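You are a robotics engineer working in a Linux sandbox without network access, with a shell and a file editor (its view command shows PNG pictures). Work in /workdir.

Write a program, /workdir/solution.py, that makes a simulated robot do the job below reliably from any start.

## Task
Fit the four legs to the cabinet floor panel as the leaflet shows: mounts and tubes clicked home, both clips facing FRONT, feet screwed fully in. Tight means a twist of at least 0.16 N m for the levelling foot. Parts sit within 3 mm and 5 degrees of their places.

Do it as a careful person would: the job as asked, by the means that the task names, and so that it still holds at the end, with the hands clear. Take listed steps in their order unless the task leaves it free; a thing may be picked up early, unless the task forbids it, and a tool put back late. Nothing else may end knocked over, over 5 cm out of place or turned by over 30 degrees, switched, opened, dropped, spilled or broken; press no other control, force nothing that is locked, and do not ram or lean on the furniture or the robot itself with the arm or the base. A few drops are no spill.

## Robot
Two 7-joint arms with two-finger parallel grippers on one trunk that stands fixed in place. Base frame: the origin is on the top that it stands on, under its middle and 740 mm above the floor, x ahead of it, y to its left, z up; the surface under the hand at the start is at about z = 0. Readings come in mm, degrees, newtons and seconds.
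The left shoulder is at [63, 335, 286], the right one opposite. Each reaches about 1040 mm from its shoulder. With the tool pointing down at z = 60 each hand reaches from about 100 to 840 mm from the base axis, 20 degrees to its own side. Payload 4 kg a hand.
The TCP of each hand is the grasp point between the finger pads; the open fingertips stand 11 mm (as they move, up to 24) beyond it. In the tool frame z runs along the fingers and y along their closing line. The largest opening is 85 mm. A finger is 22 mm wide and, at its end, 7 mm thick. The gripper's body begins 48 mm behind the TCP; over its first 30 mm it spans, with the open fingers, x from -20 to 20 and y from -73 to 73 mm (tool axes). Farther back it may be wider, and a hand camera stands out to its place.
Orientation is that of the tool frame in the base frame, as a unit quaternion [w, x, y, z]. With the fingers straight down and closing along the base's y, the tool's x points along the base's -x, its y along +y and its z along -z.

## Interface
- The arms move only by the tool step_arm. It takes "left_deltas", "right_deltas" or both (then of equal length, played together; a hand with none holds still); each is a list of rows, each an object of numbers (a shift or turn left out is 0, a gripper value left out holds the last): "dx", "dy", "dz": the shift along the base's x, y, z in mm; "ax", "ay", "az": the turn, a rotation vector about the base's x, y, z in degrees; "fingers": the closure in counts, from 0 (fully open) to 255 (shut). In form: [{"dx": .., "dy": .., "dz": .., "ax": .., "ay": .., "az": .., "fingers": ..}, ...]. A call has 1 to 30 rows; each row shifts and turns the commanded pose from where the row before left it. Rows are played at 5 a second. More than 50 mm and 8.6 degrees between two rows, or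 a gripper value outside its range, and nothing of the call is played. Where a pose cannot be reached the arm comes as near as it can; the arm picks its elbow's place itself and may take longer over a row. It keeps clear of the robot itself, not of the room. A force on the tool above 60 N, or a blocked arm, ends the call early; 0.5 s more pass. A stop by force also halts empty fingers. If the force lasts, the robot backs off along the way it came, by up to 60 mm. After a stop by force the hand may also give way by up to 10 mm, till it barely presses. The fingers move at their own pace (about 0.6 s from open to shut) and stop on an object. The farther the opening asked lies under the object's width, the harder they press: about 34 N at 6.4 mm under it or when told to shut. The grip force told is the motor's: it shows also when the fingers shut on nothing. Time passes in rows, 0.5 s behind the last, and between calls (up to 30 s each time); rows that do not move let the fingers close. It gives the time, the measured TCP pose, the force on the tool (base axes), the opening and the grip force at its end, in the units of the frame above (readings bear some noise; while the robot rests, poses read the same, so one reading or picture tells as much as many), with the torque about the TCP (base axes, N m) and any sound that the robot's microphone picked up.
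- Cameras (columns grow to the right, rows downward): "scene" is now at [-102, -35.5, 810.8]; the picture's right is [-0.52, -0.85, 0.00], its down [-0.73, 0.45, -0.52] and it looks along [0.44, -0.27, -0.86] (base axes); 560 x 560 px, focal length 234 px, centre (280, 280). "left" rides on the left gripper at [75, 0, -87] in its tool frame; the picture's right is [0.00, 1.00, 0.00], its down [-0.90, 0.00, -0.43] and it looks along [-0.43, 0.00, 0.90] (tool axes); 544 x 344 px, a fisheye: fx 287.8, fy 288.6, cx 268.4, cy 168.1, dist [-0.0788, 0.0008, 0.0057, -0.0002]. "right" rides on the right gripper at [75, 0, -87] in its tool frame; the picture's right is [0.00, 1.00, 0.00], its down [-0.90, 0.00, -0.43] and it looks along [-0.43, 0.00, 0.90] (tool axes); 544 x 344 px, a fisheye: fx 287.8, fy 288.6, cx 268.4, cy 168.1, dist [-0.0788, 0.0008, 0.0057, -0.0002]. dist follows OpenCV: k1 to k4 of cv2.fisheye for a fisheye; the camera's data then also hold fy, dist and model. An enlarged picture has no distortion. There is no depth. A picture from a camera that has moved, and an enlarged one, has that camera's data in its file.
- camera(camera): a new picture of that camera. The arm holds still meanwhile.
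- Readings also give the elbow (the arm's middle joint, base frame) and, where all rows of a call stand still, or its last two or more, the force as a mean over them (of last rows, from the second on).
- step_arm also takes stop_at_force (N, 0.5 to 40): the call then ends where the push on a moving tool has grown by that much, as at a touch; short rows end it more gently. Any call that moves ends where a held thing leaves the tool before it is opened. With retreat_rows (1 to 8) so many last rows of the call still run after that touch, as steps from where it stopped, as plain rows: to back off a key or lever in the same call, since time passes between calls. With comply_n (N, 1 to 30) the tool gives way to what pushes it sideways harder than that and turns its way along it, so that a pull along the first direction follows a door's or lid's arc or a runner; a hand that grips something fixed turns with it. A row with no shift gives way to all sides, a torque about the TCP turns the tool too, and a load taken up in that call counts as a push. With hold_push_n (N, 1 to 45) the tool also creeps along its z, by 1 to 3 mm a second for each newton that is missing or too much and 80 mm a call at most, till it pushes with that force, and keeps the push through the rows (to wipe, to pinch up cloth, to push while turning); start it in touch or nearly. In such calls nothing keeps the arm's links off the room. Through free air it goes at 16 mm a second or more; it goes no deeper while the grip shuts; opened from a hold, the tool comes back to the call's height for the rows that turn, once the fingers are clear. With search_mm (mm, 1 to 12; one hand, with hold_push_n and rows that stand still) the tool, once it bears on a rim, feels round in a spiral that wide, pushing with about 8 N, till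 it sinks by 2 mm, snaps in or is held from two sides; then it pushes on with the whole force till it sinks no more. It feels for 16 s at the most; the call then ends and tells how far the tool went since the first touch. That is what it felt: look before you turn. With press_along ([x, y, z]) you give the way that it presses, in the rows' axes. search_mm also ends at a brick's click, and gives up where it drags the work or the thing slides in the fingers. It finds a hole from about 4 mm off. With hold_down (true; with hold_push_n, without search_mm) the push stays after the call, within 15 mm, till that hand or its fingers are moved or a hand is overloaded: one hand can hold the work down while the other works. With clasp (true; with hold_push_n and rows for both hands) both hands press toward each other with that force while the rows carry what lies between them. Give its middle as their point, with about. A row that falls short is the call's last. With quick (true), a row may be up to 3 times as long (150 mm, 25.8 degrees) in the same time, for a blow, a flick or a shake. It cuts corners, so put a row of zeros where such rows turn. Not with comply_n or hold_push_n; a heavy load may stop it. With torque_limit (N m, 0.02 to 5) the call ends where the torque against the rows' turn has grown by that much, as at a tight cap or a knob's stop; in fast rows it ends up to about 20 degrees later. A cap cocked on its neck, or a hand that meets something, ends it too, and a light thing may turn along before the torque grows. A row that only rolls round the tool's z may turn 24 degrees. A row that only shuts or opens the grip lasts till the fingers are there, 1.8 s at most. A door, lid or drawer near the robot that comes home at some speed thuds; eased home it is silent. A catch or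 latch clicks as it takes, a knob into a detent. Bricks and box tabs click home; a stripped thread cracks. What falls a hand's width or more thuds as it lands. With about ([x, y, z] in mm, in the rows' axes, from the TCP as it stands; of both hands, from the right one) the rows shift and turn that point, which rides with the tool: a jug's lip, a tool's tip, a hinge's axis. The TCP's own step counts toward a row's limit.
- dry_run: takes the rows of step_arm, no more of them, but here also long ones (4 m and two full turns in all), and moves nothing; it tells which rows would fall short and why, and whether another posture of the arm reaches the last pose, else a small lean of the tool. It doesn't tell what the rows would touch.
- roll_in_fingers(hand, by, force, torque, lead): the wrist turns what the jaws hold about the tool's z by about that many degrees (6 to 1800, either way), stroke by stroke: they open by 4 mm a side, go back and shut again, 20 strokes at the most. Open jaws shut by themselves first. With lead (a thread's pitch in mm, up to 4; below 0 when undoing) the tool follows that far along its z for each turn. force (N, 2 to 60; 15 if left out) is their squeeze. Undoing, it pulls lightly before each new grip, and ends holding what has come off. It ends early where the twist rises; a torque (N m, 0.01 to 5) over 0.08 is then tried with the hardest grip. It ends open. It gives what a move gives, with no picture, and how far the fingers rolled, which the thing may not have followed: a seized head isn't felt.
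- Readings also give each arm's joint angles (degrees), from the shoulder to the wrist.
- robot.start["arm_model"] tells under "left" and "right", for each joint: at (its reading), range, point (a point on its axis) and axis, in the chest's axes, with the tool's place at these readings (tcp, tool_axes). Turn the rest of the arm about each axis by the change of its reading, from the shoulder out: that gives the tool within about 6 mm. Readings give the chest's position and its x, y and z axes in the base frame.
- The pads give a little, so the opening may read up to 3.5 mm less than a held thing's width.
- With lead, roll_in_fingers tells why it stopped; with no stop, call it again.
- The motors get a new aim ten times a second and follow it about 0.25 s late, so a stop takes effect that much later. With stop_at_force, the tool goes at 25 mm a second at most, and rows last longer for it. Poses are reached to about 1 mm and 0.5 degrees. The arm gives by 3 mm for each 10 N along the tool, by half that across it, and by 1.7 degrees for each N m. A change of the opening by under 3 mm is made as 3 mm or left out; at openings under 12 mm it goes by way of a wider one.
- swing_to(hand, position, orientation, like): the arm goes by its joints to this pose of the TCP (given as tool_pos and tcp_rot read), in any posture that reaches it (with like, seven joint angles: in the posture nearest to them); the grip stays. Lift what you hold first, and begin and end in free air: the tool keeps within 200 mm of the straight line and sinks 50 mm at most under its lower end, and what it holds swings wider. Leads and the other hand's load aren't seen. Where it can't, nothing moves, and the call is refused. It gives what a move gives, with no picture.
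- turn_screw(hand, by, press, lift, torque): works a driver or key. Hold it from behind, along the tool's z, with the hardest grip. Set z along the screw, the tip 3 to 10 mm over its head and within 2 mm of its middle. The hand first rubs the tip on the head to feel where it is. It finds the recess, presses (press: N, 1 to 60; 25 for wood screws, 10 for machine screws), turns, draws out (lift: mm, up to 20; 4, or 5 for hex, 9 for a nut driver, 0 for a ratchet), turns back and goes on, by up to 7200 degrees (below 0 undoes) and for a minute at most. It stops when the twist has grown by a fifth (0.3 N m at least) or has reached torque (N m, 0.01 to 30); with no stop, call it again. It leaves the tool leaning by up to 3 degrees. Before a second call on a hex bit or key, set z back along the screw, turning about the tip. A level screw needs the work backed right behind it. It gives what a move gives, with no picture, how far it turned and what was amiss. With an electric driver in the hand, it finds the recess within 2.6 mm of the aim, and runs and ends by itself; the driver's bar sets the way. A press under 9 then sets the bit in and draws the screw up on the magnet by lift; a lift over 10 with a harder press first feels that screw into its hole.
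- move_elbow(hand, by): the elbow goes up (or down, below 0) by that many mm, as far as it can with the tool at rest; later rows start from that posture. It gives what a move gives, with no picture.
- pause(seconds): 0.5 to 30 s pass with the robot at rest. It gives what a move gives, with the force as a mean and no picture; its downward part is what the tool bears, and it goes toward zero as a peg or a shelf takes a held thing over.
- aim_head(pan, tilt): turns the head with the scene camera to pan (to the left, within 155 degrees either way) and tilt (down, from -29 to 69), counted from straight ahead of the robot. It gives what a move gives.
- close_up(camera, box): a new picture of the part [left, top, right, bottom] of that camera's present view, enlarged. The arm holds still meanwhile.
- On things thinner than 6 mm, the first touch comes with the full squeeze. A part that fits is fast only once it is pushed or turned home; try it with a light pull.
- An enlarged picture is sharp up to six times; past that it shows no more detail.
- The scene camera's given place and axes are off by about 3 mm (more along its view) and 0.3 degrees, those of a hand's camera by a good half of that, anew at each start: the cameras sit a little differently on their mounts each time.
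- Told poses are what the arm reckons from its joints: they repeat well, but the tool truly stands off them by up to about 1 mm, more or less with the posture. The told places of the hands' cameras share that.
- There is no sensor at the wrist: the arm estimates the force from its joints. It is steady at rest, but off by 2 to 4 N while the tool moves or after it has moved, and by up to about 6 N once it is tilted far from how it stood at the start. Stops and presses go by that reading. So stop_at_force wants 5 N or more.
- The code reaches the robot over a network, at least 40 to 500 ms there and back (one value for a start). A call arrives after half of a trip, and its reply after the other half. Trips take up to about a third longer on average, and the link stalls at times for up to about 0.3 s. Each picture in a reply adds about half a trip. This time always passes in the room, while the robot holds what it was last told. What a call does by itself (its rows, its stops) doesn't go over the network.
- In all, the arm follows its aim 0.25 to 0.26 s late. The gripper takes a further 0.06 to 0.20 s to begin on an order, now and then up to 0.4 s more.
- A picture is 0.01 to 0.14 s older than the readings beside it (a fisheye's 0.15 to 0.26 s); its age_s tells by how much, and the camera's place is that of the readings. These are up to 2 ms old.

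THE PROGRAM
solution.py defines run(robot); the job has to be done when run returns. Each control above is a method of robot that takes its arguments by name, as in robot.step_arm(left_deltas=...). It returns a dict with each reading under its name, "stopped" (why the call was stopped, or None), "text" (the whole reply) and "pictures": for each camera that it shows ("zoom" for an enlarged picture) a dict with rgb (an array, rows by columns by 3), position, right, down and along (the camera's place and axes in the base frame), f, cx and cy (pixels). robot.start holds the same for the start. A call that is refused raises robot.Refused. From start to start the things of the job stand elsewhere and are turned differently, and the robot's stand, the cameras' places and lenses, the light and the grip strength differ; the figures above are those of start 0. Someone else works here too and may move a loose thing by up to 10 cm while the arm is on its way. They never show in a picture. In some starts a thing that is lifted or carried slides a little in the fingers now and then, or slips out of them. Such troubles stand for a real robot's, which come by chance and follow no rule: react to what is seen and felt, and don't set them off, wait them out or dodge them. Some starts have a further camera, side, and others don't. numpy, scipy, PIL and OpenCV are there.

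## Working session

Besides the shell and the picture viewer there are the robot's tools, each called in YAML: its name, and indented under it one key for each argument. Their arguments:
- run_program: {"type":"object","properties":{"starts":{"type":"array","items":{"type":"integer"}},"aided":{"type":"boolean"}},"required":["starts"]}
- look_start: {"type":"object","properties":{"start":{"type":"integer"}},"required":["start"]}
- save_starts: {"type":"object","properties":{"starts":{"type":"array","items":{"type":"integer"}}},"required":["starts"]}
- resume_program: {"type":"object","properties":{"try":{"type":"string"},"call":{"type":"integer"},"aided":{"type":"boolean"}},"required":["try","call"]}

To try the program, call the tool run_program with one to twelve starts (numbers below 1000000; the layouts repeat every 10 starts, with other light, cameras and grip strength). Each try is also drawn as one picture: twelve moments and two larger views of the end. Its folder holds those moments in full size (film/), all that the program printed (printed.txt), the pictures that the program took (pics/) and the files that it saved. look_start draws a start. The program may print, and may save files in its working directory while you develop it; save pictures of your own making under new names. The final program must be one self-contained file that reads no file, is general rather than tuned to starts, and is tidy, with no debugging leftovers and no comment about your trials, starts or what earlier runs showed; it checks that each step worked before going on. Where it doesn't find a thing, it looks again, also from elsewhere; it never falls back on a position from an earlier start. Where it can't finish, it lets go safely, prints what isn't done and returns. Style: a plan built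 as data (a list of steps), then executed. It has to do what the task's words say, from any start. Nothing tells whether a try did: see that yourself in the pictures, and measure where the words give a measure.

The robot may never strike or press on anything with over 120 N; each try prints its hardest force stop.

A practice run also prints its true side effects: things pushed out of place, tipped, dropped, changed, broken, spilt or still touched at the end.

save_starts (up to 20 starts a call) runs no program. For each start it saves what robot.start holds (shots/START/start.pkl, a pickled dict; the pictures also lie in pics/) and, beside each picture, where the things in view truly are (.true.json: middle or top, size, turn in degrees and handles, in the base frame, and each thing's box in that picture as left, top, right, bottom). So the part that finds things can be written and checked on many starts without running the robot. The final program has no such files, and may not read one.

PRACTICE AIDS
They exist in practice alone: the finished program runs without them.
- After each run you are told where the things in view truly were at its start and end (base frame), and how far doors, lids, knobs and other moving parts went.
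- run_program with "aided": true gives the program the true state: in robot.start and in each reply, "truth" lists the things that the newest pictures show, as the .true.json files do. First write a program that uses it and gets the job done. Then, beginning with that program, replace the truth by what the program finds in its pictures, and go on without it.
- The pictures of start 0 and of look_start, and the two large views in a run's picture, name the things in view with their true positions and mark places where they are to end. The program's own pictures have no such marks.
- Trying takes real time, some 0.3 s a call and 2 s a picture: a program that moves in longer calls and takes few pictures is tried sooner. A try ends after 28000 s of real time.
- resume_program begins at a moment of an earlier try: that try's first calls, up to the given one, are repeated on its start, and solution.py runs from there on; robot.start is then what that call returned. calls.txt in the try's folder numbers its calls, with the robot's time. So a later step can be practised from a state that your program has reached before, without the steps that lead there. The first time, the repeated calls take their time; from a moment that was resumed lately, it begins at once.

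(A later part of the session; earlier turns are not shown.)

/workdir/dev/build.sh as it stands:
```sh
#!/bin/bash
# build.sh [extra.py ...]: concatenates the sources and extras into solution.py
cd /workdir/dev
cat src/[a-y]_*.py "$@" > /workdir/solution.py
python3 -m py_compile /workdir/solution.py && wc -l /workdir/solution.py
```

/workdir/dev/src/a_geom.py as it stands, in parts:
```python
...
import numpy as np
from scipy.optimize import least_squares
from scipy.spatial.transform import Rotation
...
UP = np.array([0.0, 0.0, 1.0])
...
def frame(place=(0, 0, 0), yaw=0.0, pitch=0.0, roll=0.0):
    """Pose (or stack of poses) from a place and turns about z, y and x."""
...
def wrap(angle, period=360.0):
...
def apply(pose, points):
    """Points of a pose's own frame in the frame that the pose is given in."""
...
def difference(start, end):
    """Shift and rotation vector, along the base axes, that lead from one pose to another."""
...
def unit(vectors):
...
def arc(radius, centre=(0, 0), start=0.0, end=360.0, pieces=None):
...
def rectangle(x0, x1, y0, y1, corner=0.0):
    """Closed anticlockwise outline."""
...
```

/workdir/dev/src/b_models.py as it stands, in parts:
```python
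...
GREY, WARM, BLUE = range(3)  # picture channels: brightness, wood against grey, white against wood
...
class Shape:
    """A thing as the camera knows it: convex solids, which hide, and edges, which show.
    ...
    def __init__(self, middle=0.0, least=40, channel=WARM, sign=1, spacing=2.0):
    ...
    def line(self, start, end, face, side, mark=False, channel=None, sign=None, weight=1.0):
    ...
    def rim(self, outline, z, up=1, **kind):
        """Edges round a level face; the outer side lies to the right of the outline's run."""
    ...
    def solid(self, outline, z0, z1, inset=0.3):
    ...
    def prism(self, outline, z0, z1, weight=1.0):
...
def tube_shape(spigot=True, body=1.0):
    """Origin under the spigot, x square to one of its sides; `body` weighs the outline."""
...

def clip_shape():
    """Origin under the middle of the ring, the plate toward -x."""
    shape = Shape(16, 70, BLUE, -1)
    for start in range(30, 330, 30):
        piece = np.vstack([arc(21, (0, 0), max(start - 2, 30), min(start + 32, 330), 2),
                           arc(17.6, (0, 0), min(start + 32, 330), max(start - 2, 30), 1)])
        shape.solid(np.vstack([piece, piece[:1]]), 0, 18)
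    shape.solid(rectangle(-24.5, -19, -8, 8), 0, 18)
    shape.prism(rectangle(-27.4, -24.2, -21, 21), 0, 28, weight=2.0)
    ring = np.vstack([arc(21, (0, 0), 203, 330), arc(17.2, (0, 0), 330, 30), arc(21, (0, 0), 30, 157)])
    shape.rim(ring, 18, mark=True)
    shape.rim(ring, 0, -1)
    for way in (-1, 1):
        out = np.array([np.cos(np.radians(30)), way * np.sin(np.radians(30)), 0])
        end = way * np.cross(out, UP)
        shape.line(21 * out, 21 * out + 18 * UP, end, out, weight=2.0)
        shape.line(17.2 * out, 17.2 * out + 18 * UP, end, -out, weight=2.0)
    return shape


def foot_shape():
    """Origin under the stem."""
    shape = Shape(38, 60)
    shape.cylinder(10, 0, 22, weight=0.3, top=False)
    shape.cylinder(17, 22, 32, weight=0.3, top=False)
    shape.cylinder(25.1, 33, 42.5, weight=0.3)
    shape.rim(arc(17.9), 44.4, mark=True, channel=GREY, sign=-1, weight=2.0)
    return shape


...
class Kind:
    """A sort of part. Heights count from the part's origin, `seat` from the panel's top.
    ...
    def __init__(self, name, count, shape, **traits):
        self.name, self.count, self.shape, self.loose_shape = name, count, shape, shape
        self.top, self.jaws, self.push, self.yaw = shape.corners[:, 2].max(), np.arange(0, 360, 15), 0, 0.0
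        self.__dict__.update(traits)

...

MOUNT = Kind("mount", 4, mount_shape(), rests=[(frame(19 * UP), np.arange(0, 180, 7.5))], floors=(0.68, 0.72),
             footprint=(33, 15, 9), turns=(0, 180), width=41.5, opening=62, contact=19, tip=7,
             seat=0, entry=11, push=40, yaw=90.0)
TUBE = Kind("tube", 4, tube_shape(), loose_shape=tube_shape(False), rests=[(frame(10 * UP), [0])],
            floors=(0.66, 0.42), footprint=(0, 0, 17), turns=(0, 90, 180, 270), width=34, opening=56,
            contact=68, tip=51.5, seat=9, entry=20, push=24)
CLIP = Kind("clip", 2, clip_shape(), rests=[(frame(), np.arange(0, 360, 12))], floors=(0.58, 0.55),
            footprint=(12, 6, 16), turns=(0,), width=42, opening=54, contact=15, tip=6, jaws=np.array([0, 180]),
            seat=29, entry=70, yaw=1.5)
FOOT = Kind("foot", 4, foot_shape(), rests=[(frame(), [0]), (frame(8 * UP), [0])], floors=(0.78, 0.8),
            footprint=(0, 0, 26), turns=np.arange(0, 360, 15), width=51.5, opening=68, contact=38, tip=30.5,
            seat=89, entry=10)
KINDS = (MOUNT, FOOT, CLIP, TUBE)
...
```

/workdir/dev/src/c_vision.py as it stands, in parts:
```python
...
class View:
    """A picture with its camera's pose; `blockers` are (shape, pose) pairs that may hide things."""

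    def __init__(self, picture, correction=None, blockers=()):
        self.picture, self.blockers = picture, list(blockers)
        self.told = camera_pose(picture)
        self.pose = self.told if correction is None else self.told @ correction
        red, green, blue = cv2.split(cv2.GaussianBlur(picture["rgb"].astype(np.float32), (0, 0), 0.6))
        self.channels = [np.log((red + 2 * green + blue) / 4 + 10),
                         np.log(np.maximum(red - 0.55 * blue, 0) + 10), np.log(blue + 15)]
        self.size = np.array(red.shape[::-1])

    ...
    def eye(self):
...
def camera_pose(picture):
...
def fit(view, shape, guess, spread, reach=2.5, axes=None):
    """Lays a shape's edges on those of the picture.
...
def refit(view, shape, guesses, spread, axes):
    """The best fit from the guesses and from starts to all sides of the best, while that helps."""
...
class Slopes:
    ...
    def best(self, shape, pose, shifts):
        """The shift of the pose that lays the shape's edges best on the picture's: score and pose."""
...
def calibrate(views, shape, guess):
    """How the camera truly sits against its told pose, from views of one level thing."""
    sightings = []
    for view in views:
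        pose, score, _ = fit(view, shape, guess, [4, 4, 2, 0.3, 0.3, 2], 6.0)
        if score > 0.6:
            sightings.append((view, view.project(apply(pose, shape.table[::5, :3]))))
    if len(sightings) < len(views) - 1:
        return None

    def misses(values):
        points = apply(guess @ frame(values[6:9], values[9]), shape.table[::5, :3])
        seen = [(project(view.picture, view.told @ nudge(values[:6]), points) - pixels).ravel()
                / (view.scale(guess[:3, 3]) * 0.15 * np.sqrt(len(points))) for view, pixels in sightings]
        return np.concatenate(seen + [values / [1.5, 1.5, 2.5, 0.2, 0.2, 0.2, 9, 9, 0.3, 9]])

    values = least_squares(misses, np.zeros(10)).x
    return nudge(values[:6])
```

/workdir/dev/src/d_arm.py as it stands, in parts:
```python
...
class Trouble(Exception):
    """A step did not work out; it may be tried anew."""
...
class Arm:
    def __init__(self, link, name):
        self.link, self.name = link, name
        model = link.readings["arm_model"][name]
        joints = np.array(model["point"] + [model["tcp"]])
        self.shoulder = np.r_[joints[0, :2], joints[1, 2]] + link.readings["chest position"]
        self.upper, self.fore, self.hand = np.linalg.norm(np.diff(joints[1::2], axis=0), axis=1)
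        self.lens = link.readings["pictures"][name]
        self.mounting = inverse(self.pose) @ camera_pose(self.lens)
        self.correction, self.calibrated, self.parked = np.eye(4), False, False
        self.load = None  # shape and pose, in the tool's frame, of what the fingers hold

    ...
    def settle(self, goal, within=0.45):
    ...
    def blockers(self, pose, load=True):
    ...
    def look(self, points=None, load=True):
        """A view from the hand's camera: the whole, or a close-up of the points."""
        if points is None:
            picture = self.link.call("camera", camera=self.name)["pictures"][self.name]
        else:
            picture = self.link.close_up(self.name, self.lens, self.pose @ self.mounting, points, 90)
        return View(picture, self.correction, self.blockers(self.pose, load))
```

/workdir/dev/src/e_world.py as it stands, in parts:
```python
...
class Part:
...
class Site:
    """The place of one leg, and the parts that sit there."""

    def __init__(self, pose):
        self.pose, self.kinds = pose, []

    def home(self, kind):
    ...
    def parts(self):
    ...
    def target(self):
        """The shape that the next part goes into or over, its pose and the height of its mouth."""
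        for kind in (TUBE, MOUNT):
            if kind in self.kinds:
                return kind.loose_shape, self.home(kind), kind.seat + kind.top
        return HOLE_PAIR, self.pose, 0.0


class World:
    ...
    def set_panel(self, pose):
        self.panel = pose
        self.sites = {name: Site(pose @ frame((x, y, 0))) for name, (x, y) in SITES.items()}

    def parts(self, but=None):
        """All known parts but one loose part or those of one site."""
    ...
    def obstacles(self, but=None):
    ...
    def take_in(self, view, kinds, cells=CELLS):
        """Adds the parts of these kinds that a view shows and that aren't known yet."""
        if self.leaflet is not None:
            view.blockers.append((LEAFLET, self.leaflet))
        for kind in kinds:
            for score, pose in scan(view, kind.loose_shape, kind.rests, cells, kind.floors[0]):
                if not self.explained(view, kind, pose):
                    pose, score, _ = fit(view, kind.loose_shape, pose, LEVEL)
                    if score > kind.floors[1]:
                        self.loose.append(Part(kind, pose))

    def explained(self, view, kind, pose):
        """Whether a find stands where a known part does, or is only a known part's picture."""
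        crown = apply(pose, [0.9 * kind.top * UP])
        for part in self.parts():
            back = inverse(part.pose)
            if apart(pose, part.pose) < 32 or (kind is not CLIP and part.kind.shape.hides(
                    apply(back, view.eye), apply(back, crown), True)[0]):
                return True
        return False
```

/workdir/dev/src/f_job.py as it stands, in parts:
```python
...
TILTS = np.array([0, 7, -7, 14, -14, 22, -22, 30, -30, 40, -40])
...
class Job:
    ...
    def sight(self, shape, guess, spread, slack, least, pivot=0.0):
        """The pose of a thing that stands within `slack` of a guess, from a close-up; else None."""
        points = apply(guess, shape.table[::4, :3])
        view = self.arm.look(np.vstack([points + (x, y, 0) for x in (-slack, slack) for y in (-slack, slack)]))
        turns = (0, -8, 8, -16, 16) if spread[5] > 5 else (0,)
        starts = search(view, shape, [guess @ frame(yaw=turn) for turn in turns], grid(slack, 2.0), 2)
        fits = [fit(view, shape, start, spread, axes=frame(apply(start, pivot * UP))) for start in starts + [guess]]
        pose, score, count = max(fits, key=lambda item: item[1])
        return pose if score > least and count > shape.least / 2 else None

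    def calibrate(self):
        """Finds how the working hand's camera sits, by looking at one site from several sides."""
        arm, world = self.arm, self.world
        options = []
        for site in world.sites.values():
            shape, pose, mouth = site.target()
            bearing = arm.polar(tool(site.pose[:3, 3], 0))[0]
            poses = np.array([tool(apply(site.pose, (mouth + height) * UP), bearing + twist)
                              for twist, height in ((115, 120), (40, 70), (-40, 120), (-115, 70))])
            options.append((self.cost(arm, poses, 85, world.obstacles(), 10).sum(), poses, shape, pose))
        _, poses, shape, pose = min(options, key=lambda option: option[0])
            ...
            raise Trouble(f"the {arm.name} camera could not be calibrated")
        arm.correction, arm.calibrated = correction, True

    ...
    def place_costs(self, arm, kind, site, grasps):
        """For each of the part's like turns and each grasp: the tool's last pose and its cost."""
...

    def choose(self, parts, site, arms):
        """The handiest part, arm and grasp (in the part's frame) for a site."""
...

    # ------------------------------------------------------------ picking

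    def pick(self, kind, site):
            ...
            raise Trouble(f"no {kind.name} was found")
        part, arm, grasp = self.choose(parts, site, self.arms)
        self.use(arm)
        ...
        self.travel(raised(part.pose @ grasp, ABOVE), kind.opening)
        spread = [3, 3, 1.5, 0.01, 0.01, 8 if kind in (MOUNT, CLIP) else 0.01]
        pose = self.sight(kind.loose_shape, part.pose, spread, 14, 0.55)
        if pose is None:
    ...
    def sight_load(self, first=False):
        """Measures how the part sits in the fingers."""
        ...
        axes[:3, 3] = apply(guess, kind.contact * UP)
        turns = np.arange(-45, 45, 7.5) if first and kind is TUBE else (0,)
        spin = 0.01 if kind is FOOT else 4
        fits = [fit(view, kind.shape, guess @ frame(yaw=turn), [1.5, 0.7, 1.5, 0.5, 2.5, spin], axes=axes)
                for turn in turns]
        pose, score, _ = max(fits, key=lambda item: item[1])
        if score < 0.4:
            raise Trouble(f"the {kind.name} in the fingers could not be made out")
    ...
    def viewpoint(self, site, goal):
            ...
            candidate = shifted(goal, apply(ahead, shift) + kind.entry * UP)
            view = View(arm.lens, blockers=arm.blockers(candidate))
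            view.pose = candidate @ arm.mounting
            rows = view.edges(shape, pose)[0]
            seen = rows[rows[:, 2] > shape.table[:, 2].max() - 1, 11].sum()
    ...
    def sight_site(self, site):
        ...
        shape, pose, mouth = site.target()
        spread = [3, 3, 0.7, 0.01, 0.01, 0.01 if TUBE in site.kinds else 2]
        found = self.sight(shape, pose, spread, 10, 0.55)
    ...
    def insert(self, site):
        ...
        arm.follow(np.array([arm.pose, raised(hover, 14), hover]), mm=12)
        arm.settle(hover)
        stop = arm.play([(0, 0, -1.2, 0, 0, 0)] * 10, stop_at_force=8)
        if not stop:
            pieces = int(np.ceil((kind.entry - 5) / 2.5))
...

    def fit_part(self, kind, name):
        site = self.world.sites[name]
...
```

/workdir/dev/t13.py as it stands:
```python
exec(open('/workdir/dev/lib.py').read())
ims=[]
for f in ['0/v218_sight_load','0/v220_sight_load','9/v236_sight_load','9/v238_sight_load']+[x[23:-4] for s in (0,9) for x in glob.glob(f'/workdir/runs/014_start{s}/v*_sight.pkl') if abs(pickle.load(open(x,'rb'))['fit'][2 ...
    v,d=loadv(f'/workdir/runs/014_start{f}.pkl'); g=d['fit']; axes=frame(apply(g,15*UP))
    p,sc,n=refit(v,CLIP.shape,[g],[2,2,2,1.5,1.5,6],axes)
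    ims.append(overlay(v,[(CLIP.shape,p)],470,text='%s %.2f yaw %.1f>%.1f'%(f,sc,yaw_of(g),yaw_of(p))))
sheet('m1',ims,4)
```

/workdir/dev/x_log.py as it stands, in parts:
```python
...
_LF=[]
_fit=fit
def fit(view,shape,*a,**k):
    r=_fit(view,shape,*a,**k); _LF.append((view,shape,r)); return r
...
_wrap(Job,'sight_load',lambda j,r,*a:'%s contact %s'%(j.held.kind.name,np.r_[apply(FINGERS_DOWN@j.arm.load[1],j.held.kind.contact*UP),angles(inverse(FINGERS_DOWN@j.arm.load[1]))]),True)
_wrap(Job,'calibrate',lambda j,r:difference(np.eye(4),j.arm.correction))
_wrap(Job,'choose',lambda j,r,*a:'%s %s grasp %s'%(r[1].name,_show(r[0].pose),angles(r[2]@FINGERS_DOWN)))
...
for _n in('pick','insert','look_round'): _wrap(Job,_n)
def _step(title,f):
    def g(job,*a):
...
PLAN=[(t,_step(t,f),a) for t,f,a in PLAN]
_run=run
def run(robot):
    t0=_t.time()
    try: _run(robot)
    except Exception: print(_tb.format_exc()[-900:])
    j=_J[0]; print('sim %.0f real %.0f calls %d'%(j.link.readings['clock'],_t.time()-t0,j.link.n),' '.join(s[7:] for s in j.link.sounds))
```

```bash
cd /workdir/dev; python3 - <<'E'
p='src/b_models.py'; s=open(p).read()
a=s.index('def clip_shape'); b=s.index('def foot_shape')
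s=s[:a]+'''def clip_shape(near=True):
    """Origin under the middle of the ring, the plate toward -x; from afar it is just white."""
    shape = Shape(16, 70, BLUE, 0 if near else -1)
    for start in range(30, 330, 30):
        first, last = max(start - 2, 30), min(start + 32, 330)
        piece = np.vstack([arc(20.9, (0, 0), first, last, 2), arc(17.4, (0, 0), last, first, 1)])
        shape.solid(np.vstack([piece, piece[:1]]), 0, 18)
    shape.solid(rectangle(-24.5, -19, -8, 8), 0, 18)
    shape.prism(rectangle(-27.3, -24.2, -20.8, 20.8), 0, 28)
    ring = np.vstack([arc(20.9, (0, 0), 203, 329), arc(17.2, (0, 0), 329, 31), arc(20.9, (0, 0), 31, 157)])
    shape.rim(ring, 18, mark=True)
    shape.rim(ring, 0, -1, mark=not near)
    for way in (-1, 1) if near else ():
        out = np.array([np.cos(np.radians(31)), way * np.sin(np.radians(31)), 0])
        for radius, side in ((20.9, out), (17.2, -out)):
            shape.line(radius * out, radius * out + 18 * UP, way * np.cross(out, UP), side)
        for x, face in ((-24.1, 1), (-27.4, -1)):
            dot = np.c_[np.full(11, x), arc(1.9, (13.8 * way, 19.4), pieces=10)]
            for start, end in zip(dot[:-1], dot[1:]):
                shape.line(start, end, (face, 0, 0), unit(start + end - 2 * dot[:-1].mean(0)), True, GREY, 1, 3.0)
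    return shape


'''+s[b:]
s=s.replace('''self.name, self.count, self.shape, self.loose_shape = name, count, shape, shape''','''self.name, self.count, self.shape, self.far_shape, self.standing = name, count, shape, shape, shape''')
s=s.replace('''TUBE = Kind("tube", 4, tube_shape(), loose_shape=tube_shape(False), rests=[(frame(10 * UP), [0])],
            floors''','''TUBE = Kind("tube", 4, tube_shape(), far_shape=tube_shape(False), standing=tube_shape(False, 0.3),
            rests=[(frame(10 * UP), [0])], floors''')
s=s.replace('''CLIP = Kind("clip", 2, clip_shape(), rests''','''CLIP = Kind("clip", 2, clip_shape(), far_shape=clip_shape(False), rests''')
s=s.replace("jaws=np.array([0, 180]),","jaws=np.array([0, 15, -15, 180, 165, -165]),")
open(p,'w').write(s)

p='src/c_vision.py'; s=open(p).read()
s=s.replace('''    def __init__(self, picture, correction=None, blockers=()):
        self.picture, self.blockers = picture, list(blockers)
        self.told = camera_pose(picture)
        self.pose = self.told if correction is None else self.told @ correction
''','''    def __init__(self, picture, pose=None, blockers=()):
        self.picture, self.blockers = picture, list(blockers)
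        self.pose = camera_pose(picture) if pose is None else pose
''')
s=s.replace("view.told @ nudge","view.pose @ nudge").replace("against its told pose","against its supposed pose").replace("[1.5, 1.5, 2.5, 0.2, 0.2, 0.2, 9, 9, 0.3, 9]","[3, 3, 3, 0.25, 0.25, 0.25, 9, 9, 0.3, 9]")
open(p,'w').write(s)

p='src/d_arm.py'; s=open(p).read()
s=s.replace("self.correction, self.calibrated, self.parked = np.eye(4), False, False","self.calibrated, self.parked = False, False")
s=s.replace("return View(picture, self.correction, self.blockers(self.pose, load))","return View(picture, self.pose @ self.mounting, self.blockers(self.pose, load))")
open(p,'w').write(s)

p='src/e_world.py'; s=open(p).read()
s=s.replace("return kind.loose_shape, self.home(kind)","return kind.standing, self.home(kind)").replace("kind.loose_shape","kind.far_shape")
s=s.replace('''    def explained(self''','''    def line_up_tubes(self):
        """Tubes that stand in a row have their spigots square to it."""
        tubes = [part for part in self.loose if part.kind is TUBE]
        gaps = np.array([(a.pose[:2, 3] - b.pose[:2, 3]) @ [1, 1j] for a in tubes for b in tubes if a is not b])
        gaps = gaps[abs(wrap(abs(gaps), 80)) < 8]
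        for part in tubes if len(gaps) else ():
            part.pose = frame(part.pose[:3, 3], np.angle(np.sum(gaps ** 4), deg=True) / 4)

    def explained(self''')
s=s.replace('''                        self.loose.append(Part(kind, pose))
''','''                        self.loose.append(Part(kind, pose))
        if TUBE in kinds:
            self.line_up_tubes()
''')
open(p,'w').write(s)

p='src/f_job.py'; s=open(p).read()
s=s.replace("arm.correction, arm.calibrated = correction, True","arm.mounting, arm.calibrated = arm.mounting @ correction, True")
s=s.replace('''        fits = [fit(view, shape, start, spread, axes=frame(apply(start, pivot * UP))) for start in starts + [guess]]
        pose, score, count = max(fits, key=lambda item: item[1])
''','''        pose, score, count = refit(view, shape, starts + [guess], spread, frame(apply(starts[0], pivot * UP)))
''')
a=s.index('    def choose(self'); b=s.index('    # ------------------------------------------------------------ picking')
s=s[:a]+'''    def best_grasp(self, part, site):
        """The cost, the arm and the grasp (in the part's frame) that bring a part to a site best."""
        kind, options = part.kind, []
        jaws, tilts = (values.ravel() for values in np.meshgrid(kind.jaws, TILTS))
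        grasps = kind.grasp(jaws, tilts)
        for arm in self.arms:
            costs = self.place_costs(arm, kind, site, grasps)[1].min(0) + abs(tilts) / 8 + kind.blindness(jaws, tilts)
            costs += self.cost(arm, part.pose @ grasps, kind.opening, self.world.obstacles(part))
            options.append((costs.min() + 0.5 * (arm is not self.arm) + 1.5 * (not arm.calibrated),
                            arm, grasps[costs.argmin()]))
        return min(options, key=lambda option: option[0])

    def choose(self, parts, site):
        """The part for a site, such that the other parts suit the other sites too; its arm and grasp."""
        kind = parts[0].kind
        sites = [site] + [other for other in self.world.sites.values()
                          if other is not site and kind in other.needs and kind not in other.kinds]
        options = [[self.best_grasp(part, place) for part in parts] for place in sites]
        costs = np.array([[option[0] for option in row] for row in options])
        costs[0] += [2 * part.tries - 1000 for part in parts]
        index = linear_sum_assignment(costs)[1][0]
        cost, arm, grasp = options[0][index]
        if cost >= 100:
            raise Trouble(f"no {kind.name} can be reached")
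        return parts[index], arm, grasp

'''+s[b:]
s=s.replace("self.choose(parts, site, self.arms)","self.choose(parts, site)")
s=s.replace('''        spread = [3, 3, 1.5, 0.01, 0.01, 8 if kind in (MOUNT, CLIP) else 0.01]
        pose = self.sight(kind.loose_shape, part.pose, spread, 14, 0.55)''','''        spread = [2, 2, 5 if kind is FOOT else 1, 0.01, 0.01, 6 if kind in (MOUNT, CLIP) else 0.01]
        pose = self.sight(kind.standing, part.pose, spread, 14, 0.55)''')
s=s.replace('''        turns = np.arange(-45, 45, 7.5) if first and kind is TUBE else (0,)
        spin = 0.01 if kind is FOOT else 4
        fits = [fit(view, kind.shape, guess @ frame(yaw=turn), [1.5, 0.7, 1.5, 0.5, 2.5, spin], axes=axes)
                for turn in turns]
        pose, score, _ = max(fits, key=lambda item: item[1])
''','''        turns = np.arange(-45, 45, 7.5) if first and kind is TUBE else (0,)
        spread = [2, 0.7, 2, 0.5, 3, 0.01 if kind is FOOT else 5]
        pose, score, _ = refit(view, kind.shape, [guess @ frame(yaw=turn) for turn in turns], spread, axes)
''')
s=s.replace("            view = View(arm.lens, blockers=arm.blockers(candidate))\n            view.pose = candidate @ arm.mounting\n","            view = View(arm.lens, candidate @ arm.mounting, arm.blockers(candidate))\n")
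s=s.replace("spread = [3, 3, 0.7, 0.01","spread = [2, 2, 0.7, 0.01")
s=s.replace('''        arm.settle(hover)
''','''        arm.settle(hover)
        self.probe()
''')
s=s.replace('''    def fit_part(self''','''    def probe(self):
        pass

    def fit_part(self''')
open(p,'w').write(s)

p='src/e_world.py'; s=open(p).read()
s=s.replace('''    def __init__(self, pose):
        self.pose, self.kinds = pose, []
''','''    def __init__(self, pose, front):
        self.pose, self.kinds = pose, []
        self.needs = (MOUNT, TUBE, CLIP, FOOT) if front else (MOUNT, TUBE, FOOT)
''').replace("Site(pose @ frame((x, y, 0)))","Site(pose @ frame((x, y, 0)), x < 0)")
open(p,'w').write(s)
p='src/b_models.py'; s=open(p).read()
s=s.replace('''

MOUNT = Kind(''','''
    def blindness(self, jaw, tilt):
        """How badly the hand's camera sees the part's turn, or how ill the part sits, in a grasp."""
        jaw = np.radians(jaw)
        if self is TUBE:
            return np.maximum(-tilt, 0) / 2 + abs(np.cos(2 * jaw))
        return {MOUNT: abs(np.cos(jaw)), CLIP: 8 * abs(np.sin(jaw))}.get(self, 0)


MOUNT = Kind(''')
open(p,'w').write(s)
p='src/a_geom.py'; s=open(p).read()
s=s.replace("import least_squares","import least_squares, linear_sum_assignment")
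open(p,'w').write(s)
p='x_log.py'; s=open(p).read()
s=s.replace("difference(np.eye(4),j.arm.correction)","j.arm.mounting[:3,3]")
s=s.replace("def _step(title","""def _probe(self):
    keep=self.arm.load
    try: self.sight_load()
    except Trouble: pass
    self.arm.load=keep
Job.probe=_probe
def _step(title""")
s=s.replace("_fit=fit\ndef fit(view,shape,*a,**k):","_fit=refit\ndef refit(view,shape,*a,**k):")
open(p,'w').write(s)
E
python3 t13.py; python3 t10.py clip '014_start*'
```

```text
0 218 -0.0>0.2 s0.76 l3.9/0 c[,-1.5,,0.6,-17.4] | 220 -0.4>-0.4 s0.69 l0.9/3 c[,-1.3,,0.9,-16.9]
2 
9 220 0.9>0.5 s0.77 l3.8/0 c[,-1.1,-0.1,-17.9] | 222 -0.1>-0.1 s0.68 l3.6/0 c[,-0.7,-0.1,-18.,] | 236 -0.4>-0.4 s0.85 l4.0/0 c[,-0.8,-0.5,-16.4] | 238 4.7>-0.7 s0.79 l3.4/1 c[,-0.8,-0.1,-16.3]
t 0.18841266632080078 0.39509439541224367
```

View /workdir/pics/m1.png

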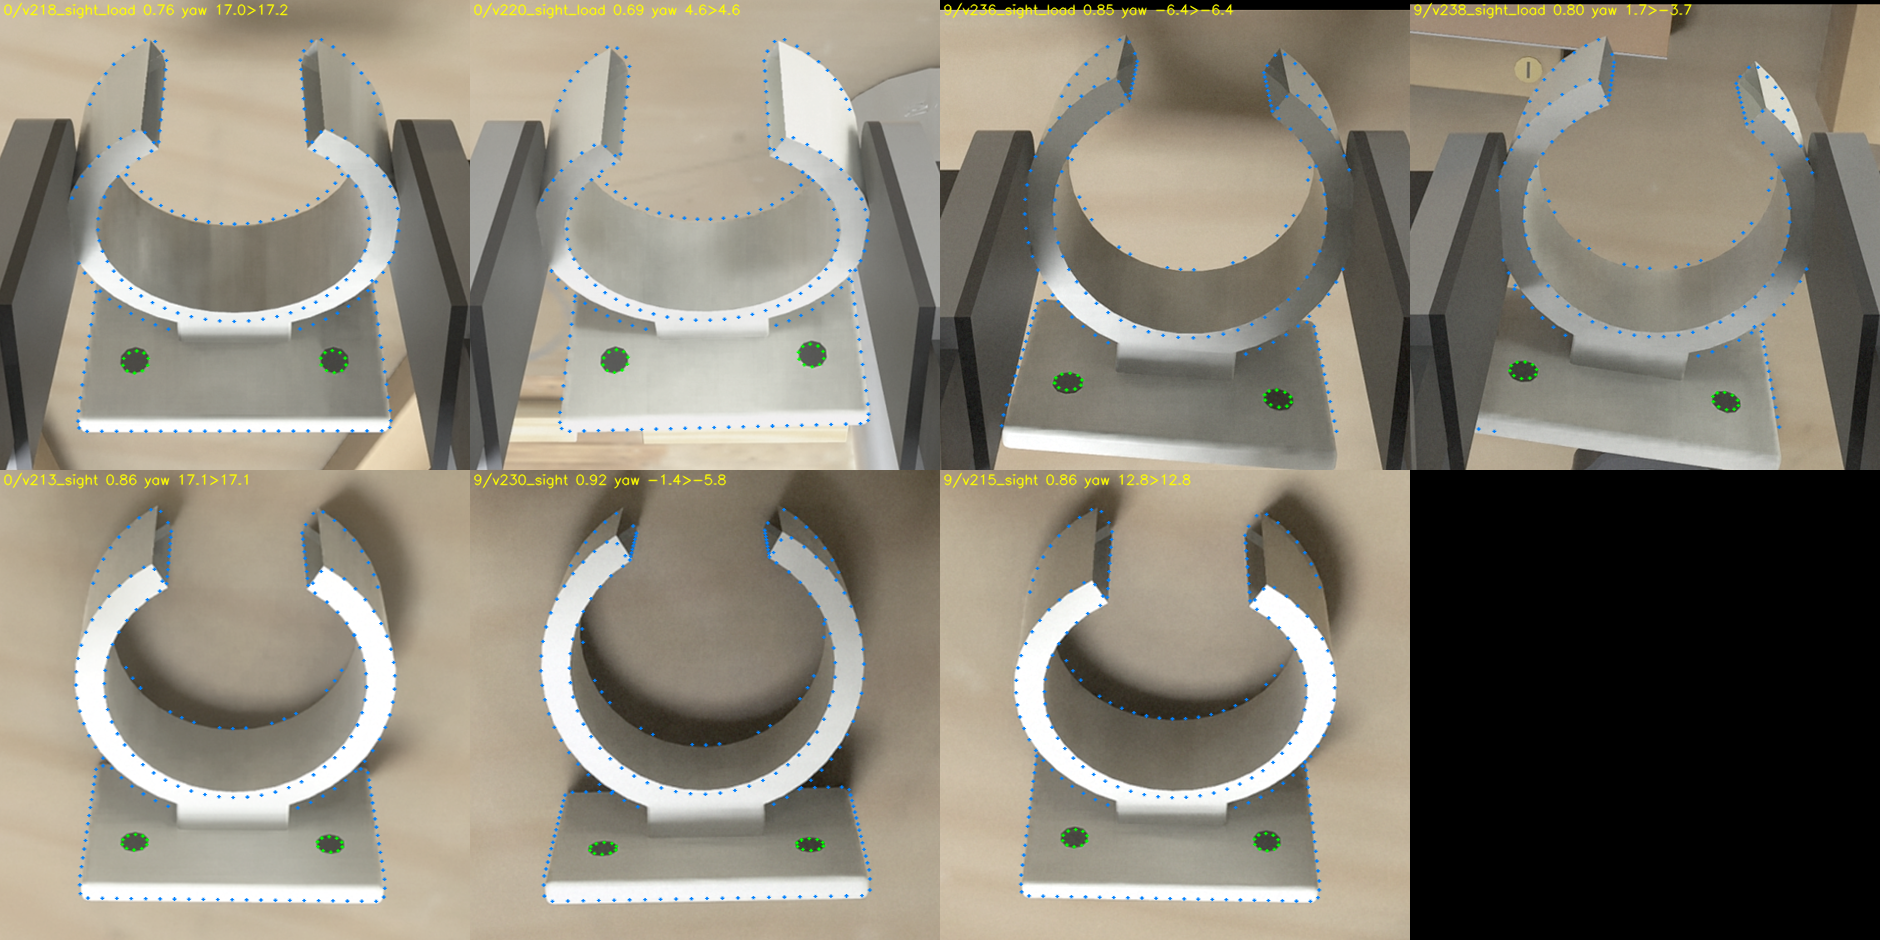

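```bash
cd /workdir/dev; python3 - <<'E'
p='x_log.py'; s=open(p).read()
s=s.replace("fit=p,","fit=p,truth=_J[0].link.readings.get('truth'),score=sc,kind=[k.name+w for k in KINDS for w,x in(('',k.shape),('_standing',k.standing)) if x is s][:1],")
s=s.replace("""    except Exception: print(_tb.format_exc()[-900:])
""","""    except Exception: print(_tb.format_exc()[-700:])
""")
s=s.replace("_run=run\n","""_run=run
_said=[]
_print=print
def print(*a):
    t=' '.join(map(str,a))
    if t.startswith('Not done'): t=t[:50]
    if t not in _said: _said.append(t); _print(t)
""")
s=s.replace("' '.join(s[7:] for s in j.link.sounds))","''.join(s[7] for s in j.link.sounds))")
open(p,'w').write(s)
p='src/b_models.py'; s=open(p).read()
s=s.replace("19.4), pieces","20), pieces")
open(p,'w').write(s)
E
./build.sh x_log.py
```

```text
1454 /workdir/solution.py
```

run_program:
  starts: [0,1,3,4,5,8]
  aided: true

```text
start 0: the program ran to its end; ended at 539 s after 306 calls; force stops 0; side effects: cl clip is still touched; picture: runs/015_start0/film.png
truly, at the start (base frame, mm): toe kick clip middle [449.0, -89.0, 14.0], turned -73.0 degrees; toe kick clip middle [540.0, -42.0, 14.0], turned -130.0 degrees; leg mount middle [299.0, -49.0, 28.0], turned 25.0 degrees; leg tube middle [439.0, -572.0, 55.0], turned -91.0 degrees; levelling foot middle [570.0, -625.0, 22.0], turned -86.0 degrees; leg mount middle [266.0, 24.0, 28.0], turned 25.0 degrees; leg tube middle [359.0, -570.0, 55.0], turned -91.0 degrees; levelling foot middle [20.0, -577.0, 22.0], turned 55.0 degrees; leg mount middle [195.0, -96.0, 28.0], turned 25.0 degrees; leg tube middle [279.0, -569.0, 55.0], turned -91.0 degrees; levelling foot middle [277.0, -649.0, 30.0], turned -91.0 degrees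; leg mount middle [162.0, -24.0, 28.0], turned 25.0 degrees; leg tube middle [199.0, -567.0, 55.0], turned -91.0 degrees; levelling foot middle [108.0, -489.0, 22.0], turned -23.0 degrees; drilled block middle [318.0, -609.0, 15.0], turned -91.0 degrees; cup hinge middle [481.0, 188.0, 42.0], turned -93.0 degrees
truly, at the end (base frame, mm): toe kick clip middle [241.0, -426.0, 154.0], turned -89.0 degrees; toe kick clip middle [241.0, -236.0, 62.0], turned -88.0 degrees; leg mount middle [406.0, -236.0, 28.0], turned -90.0 degrees; leg tube middle [406.0, -426.0, 73.0], turned -90.0 degrees; levelling foot middle [570.0, -625.0, 22.0], turned -86.0 degrees; leg mount middle [406.0, -426.0, 28.0], turned -90.0 degrees; leg tube middle [246.0, -426.0, 73.0], turned -1.0 degrees; levelling foot middle [20.0, -577.0, 22.0], turned 55.0 degrees; leg mount middle [246.0, -426.0, 28.0], turned 90.0 degrees; leg tube middle [406.0, -236.0, 73.0], turned 0.0 degrees; levelling foot middle [277.0, -649.0, 30.0], turned -91.0 degrees; leg mount middle [246.0, -236.0, 28.0], turned 90.0 degrees; leg tube middle [246.0, -236.0, 73.0], turned 0.0 degrees; levelling foot middle [108.0, -489.0, 22.0], turned -23.0 degrees; cabinet floor panel middle [321.0, -331.0, 10.0], turned -90.0 degrees; drilled block middle [318.0, -609.0, 15.0], turned -91.0 degrees
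slide the front left clip on: the clip did not go in
slide the front right clip on: the clip did not go in
Not done: slide the front right clip on; set the b
sim 539 real 381 calls 306 ssssssss

start 1: the program ran to its end; ended at 950 s after 499 calls; force stops 0; side effects: none; picture: runs/015_start1/film.png
truly, at the start (base frame, mm): toe kick clip middle [443.0, 50.0, 14.0], turned -88.0 degrees; toe kick clip middle [567.0, 95.0, 14.0], turned -99.0 degrees; leg mount middle [338.0, 97.0, 28.0], turned 32.0 degrees; leg tube middle [479.0, -389.0, 55.0], turned -85.0 degrees; levelling foot middle [568.0, -456.0, 22.0], turned 107.0 degrees; leg mount middle [296.0, 165.0, 28.0], turned 32.0 degrees; leg tube middle [399.0, -397.0, 55.0], turned -85.0 degrees; levelling foot middle [407.0, -476.0, 30.0], turned -85.0 degrees; leg mount middle [241.0, 37.0, 28.0], turned 32.0 degrees; leg tube middle [320.0, -404.0, 55.0], turned -85.0 degrees; levelling foot middle [327.0, -484.0, 30.0], turned -85.0 degrees; leg mount middle [199.0, 106.0, 28.0], turned 32.0 degrees; leg tube middle [240.0, -412.0, 55.0], turned -85.0 degrees; levelling foot middle [124.0, -470.0, 22.0], turned 44.0 degrees; cabinet floor panel middle [370.0, -180.0, 10.0], turned -90.0 degrees; drilled block middle [363.0, -440.0, 15.0], turned -85.0 degrees
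truly, at the end (base frame, mm): toe kick clip middle [291.0, -85.0, 62.0], turned -89.0 degrees; toe kick clip middle [291.0, -274.0, 62.0], turned -89.0 degrees; leg mount middle [455.0, -84.0, 28.0], turned -90.0 degrees; leg tube middle [295.0, -85.0, 73.0], turned -1.0 degrees; levelling foot middle [455.0, -274.0, 119.0], turned -155.0 degrees; leg mount middle [295.0, -85.0, 28.0], turned -90.0 degrees; leg tube middle [455.0, -84.0, 73.0], turned -1.0 degrees; levelling foot middle [455.0, -84.0, 119.0], turned -19.0 degrees; leg mount middle [296.0, -274.0, 28.0], turned 90.0 degrees; leg tube middle [455.0, -274.0, 73.0], turned -89.0 degrees; levelling foot middle [295.0, -85.0, 119.0], turned 8.0 degrees; leg mount middle [455.0, -274.0, 28.0], turned -90.0 degrees; leg tube middle [296.0, -274.0, 73.0], turned -2.0 degrees; levelling foot middle [296.0, -274.0, 119.0], turned 66.0 degrees; beaded slat middle [245.0, 388.0, 15.0], turned -89.0 degrees; beaded slat middle [315.0, 386.0, 15.0], turned -91.0 degrees
click the back right tube home: the tube did not go in
slide the front left clip on: the clip did not go in
slide the front right clip on: the clip did not go in
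set the front left foot in: the foot was not where it had been seen
All four legs are fitted.
sim 950 real 607 calls 499 ssssssss

start 3: the program ran to its end; ended at 436 s after 276 calls; force stops 0; side effects: cl clip is still touched; picture: runs/015_start3/film.png
truly, at the start (base frame, mm): toe kick clip middle [368.0, 25.0, 14.0], turned -92.0 degrees; toe kick clip middle [479.0, 79.0, 14.0], turned -83.0 degrees; leg mount middle [260.0, 24.0, 28.0], turned 14.0 degrees; leg tube middle [439.0, -442.0, 55.0], turned -88.0 degrees; levelling foot middle [118.0, -430.0, 22.0], turned 83.0 degrees; leg mount middle [240.0, 102.0, 28.0], turned 14.0 degrees; leg tube middle [359.0, -445.0, 55.0], turned -88.0 degrees; levelling foot middle [571.0, -541.0, 22.0], turned 175.0 degrees; leg mount middle [149.0, -4.0, 28.0], turned 14.0 degrees; leg tube middle [279.0, -448.0, 55.0], turned -88.0 degrees; levelling foot middle [99.0, -525.0, 22.0], turned 123.0 degrees; leg mount middle [129.0, 73.0, 28.0], turned 14.0 degrees; leg tube middle [199.0, -450.0, 55.0], turned -88.0 degrees; levelling foot middle [425.0, -565.0, 22.0], turned -26.0 degrees; drilled block middle [320.0, -486.0, 15.0], turned -88.0 degrees; drilled board middle [195.0, 49.0, 10.0], turned -76.0 degrees
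truly, at the end (base frame, mm): toe kick clip middle [241.0, -135.0, 62.0], turned -88.0 degrees; toe kick clip middle [205.0, -282.0, 158.0], turned -88.0 degrees; leg mount middle [246.0, -135.0, 28.0], turned 90.0 degrees; leg tube middle [406.0, -134.0, 73.0], turned -90.0 degrees; levelling foot middle [118.0, -430.0, 22.0], turned 83.0 degrees; leg mount middle [406.0, -324.0, 28.0], turned -90.0 degrees; leg tube middle [406.0, -324.0, 73.0], turned -89.0 degrees; levelling foot middle [571.0, -541.0, 22.0], turned 175.0 degrees; leg mount middle [246.0, -325.0, 28.0], turned 91.0 degrees; leg tube middle [246.0, -135.0, 73.0], turned 0.0 degrees; levelling foot middle [99.0, -525.0, 22.0], turned 123.0 degrees; leg mount middle [406.0, -134.0, 28.0], turned -90.0 degrees; leg tube middle [246.0, -325.0, 73.0], turned 0.0 degrees; levelling foot middle [425.0, -565.0, 22.0], turned -26.0 degrees; cabinet floor panel middle [321.0, -230.0, 10.0], turned -90.0 degrees; drilled block middle [320.0, -486.0, 15.0], turned -88.0 degrees
slide the front left clip on: the clip did not go in
slide the front right clip on: the place for the part could not be made out
Not done: slide the front right clip on; set the b
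sim 436 real 314 calls 276 ssssssss

start 4: the program ran to its end; ended at 415 s after 256 calls; force stops 1, the hardest at 60 N; side effects: cl clip is still touched; picture: runs/015_start4/film.png
truly, at the start (base frame, mm): toe kick clip middle [382.0, -143.0, 14.0], turned -96.0 degrees; toe kick clip middle [482.0, -86.0, 14.0], turned -99.0 degrees; leg mount middle [288.0, -129.0, 28.0], turned 4.0 degrees; leg tube middle [409.0, -622.0, 55.0], turned -93.0 degrees; levelling foot middle [404.0, -702.0, 30.0], turned -93.0 degrees; leg mount middle [282.0, -49.0, 28.0], turned 4.0 degrees; leg tube middle [329.0, -617.0, 55.0], turned -93.0 degrees; levelling foot middle [-1.0, -607.0, 22.0], turned 75.0 degrees; leg mount middle [174.0, -137.0, 28.0], turned 4.0 degrees; leg tube middle [249.0, -613.0, 55.0], turned -93.0 degrees; levelling foot middle [91.0, -638.0, 22.0], turned -178.0 degrees; leg mount middle [168.0, -57.0, 28.0], turned 4.0 degrees; leg tube middle [169.0, -608.0, 55.0], turned -93.0 degrees; levelling foot middle [18.0, -439.0, 22.0], turned -1.0 degrees; drilled block middle [287.0, -655.0, 15.0], turned -93.0 degrees; cup hinge middle [431.0, 138.0, 42.0], turned -93.0 degrees
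truly, at the end (base frame, mm): toe kick clip middle [192.0, -285.0, 155.0], turned -89.0 degrees; toe kick clip middle [482.0, -86.0, 14.0], turned -99.0 degrees; leg mount middle [195.0, -475.0, 28.0], turned -90.0 degrees; leg tube middle [355.0, -476.0, 73.0], turned -91.0 degrees; levelling foot middle [404.0, -702.0, 30.0], turned -93.0 degrees; leg mount middle [355.0, -476.0, 28.0], turned -90.0 degrees; leg tube middle [195.0, -475.0, 73.0], turned -90.0 degrees; levelling foot middle [-1.0, -607.0, 22.0], turned 75.0 degrees; leg mount middle [356.0, -286.0, 28.0], turned 90.0 degrees; leg tube middle [356.0, -286.0, 73.0], turned -1.0 degrees; levelling foot middle [91.0, -638.0, 22.0], turned -178.0 degrees; leg mount middle [196.0, -285.0, 28.0], turned 90.0 degrees; leg tube middle [196.0, -285.0, 73.0], turned 90.0 degrees; levelling foot middle [18.0, -439.0, 22.0], turned -1.0 degrees; cabinet floor panel middle [271.0, -380.0, 10.0], turned -90.0 degrees; drilled board middle [228.0, -93.0, 10.0], turned -86.0 degrees
slide the front left clip on: the clip did not go in
Not done: slide the front left clip on; slide the 
sim 415 real 310 calls 256 ssssssss

start 5: the program ran to its end; ended at 305 s after 184 calls; force stops 0; side effects: cl leg is still touched; picture: runs/015_start5/film.png
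truly, at the start (base frame, mm): toe kick clip middle [456.0, 72.0, 14.0], turned -113.0 degrees; toe kick clip middle [383.0, 143.0, 14.0], turned -86.0 degrees; leg mount middle [229.0, 88.0, 28.0], turned 1.0 degrees; leg tube middle [453.0, -359.0, 55.0], turned -91.0 degrees; levelling foot middle [575.0, -415.0, 22.0], turned 121.0 degrees; leg mount middle [228.0, 168.0, 28.0], turned 1.0 degrees; leg tube middle [373.0, -358.0, 55.0], turned -91.0 degrees; levelling foot middle [373.0, -480.0, 22.0], turned -106.0 degrees; leg mount middle [115.0, 87.0, 28.0], turned 1.0 degrees; leg tube middle [293.0, -356.0, 55.0], turned -91.0 degrees; levelling foot middle [138.0, -186.0, 22.0], turned 87.0 degrees; leg mount middle [114.0, 167.0, 28.0], turned 1.0 degrees; leg tube middle [213.0, -355.0, 55.0], turned -91.0 degrees; levelling foot middle [74.0, -455.0, 22.0], turned 129.0 degrees; cabinet floor panel middle [320.0, -130.0, 10.0], turned -90.0 degrees; leaflet middle [604.0, -130.0, 133.0], turned -90.0 degrees
truly, at the end (base frame, mm): toe kick clip middle [456.0, 72.0, 14.0], turned -113.0 degrees; toe kick clip middle [383.0, 143.0, 14.0], turned -86.0 degrees; leg mount middle [245.0, -225.0, 28.0], turned 90.0 degrees; leg tube middle [405.0, -225.0, 73.0], turned -89.0 degrees; levelling foot middle [575.0, -415.0, 22.0], turned 121.0 degrees; leg mount middle [405.0, -225.0, 28.0], turned -90.0 degrees; leg tube middle [405.0, -35.0, 73.0], turned -91.0 degrees; levelling foot middle [373.0, -480.0, 22.0], turned -106.0 degrees; leg mount middle [245.0, -35.0, 28.0], turned -90.0 degrees; leg tube middle [245.0, -35.0, 73.0], turned 0.0 degrees; levelling foot middle [138.0, -186.0, 22.0], turned 87.0 degrees; leg mount middle [405.0, -35.0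, 28.0], turned -90.0 degrees; leg tube middle [213.0, -356.0, 95.0], turned -91.0 degrees; levelling foot middle [74.0, -455.0, 22.0], turned 129.0 degrees; drilled block middle [333.0, -397.0, 15.0], turned -91.0 degrees; cabinet floor panel middle [320.0, -130.0, 10.0], turned -90.0 degrees
click the front right tube home: no free way for the left hand
Not done: click the front right tube home; slide t
sim 305 real 230 calls 184 sssssss

start 8: the program ran to its end; ended at 1067 s after 643 calls; force stops 0; side effects: none; picture: runs/015_start8/film.png
truly, at the start (base frame, mm): toe kick clip middle [433.0, 50.0, 14.0], turned -98.0 degrees; toe kick clip middle [592.0, 126.0, 14.0], turned -73.0 degrees; leg mount middle [312.0, 75.0, 28.0], turned 4.0 degrees; leg tube middle [490.0, -402.0, 55.0], turned -90.0 degrees; levelling foot middle [580.0, -506.0, 22.0], turned 127.0 degrees; leg mount middle [306.0, 155.0, 28.0], turned 4.0 degrees; leg tube middle [410.0, -402.0, 55.0], turned -90.0 degrees; levelling foot middle [410.0, -482.0, 30.0], turned -90.0 degrees; leg mount middle [198.0, 67.0, 28.0], turned 4.0 degrees; leg tube middle [330.0, -402.0, 55.0], turned -90.0 degrees; levelling foot middle [330.0, -482.0, 30.0], turned -90.0 degrees; leg mount middle [192.0, 147.0, 28.0], turned 4.0 degrees; leg tube middle [250.0, -401.0, 55.0], turned -90.0 degrees; levelling foot middle [168.0, -418.0, 22.0], turned -164.0 degrees; leaflet middle [654.0, -180.0, 133.0], turned -90.0 degrees; drilled block middle [370.0, -442.0, 15.0], turned -90.0 degrees
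truly, at the end (base frame, mm): toe kick clip middle [291.0, -85.0, 63.0], turned -87.0 degrees; toe kick clip middle [291.0, -275.0, 62.0], turned -88.0 degrees; leg mount middle [296.0, -275.0, 28.0], turned 90.0 degrees; leg tube middle [456.0, -274.0, 73.0], turned -91.0 degrees; levelling foot middle [456.0, -85.0, 119.0], turned 177.0 degrees; leg mount middle [456.0, -85.0, 29.0], turned -91.0 degrees; leg tube middle [296.0, -84.0, 74.0], turned -2.0 degrees; levelling foot middle [456.0, -274.0, 120.0], turned 84.0 degrees; leg mount middle [296.0, -84.0, 29.0], turned -91.0 degrees; leg tube middle [456.0, -85.0, 74.0], turned -3.0 degrees; levelling foot middle [339.0, -448.0, 49.0], turned -65.0 degrees; leg mount middle [456.0, -274.0, 28.0], turned -91.0 degrees; leg tube middle [296.0, -275.0, 73.0], turned -90.0 degrees; levelling foot middle [296.0, -84.0, 120.0], turned -145.0 degrees; cabinet floor panel middle [371.0, -180.0, 10.0], turned -90.0 degrees; drilled board middle [252.0, 111.0, 10.0], turned -86.0 degrees
slide the front left clip on: the clip did not go in
slide the front right clip on: the clip did not go in
set the front left foot in: the foot slipped out of the fingers
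set the front right foot in: no foot was found
Not done: set the front right foot in; screw the f
sim 1067 real 741 calls 643 ssssssssp
```

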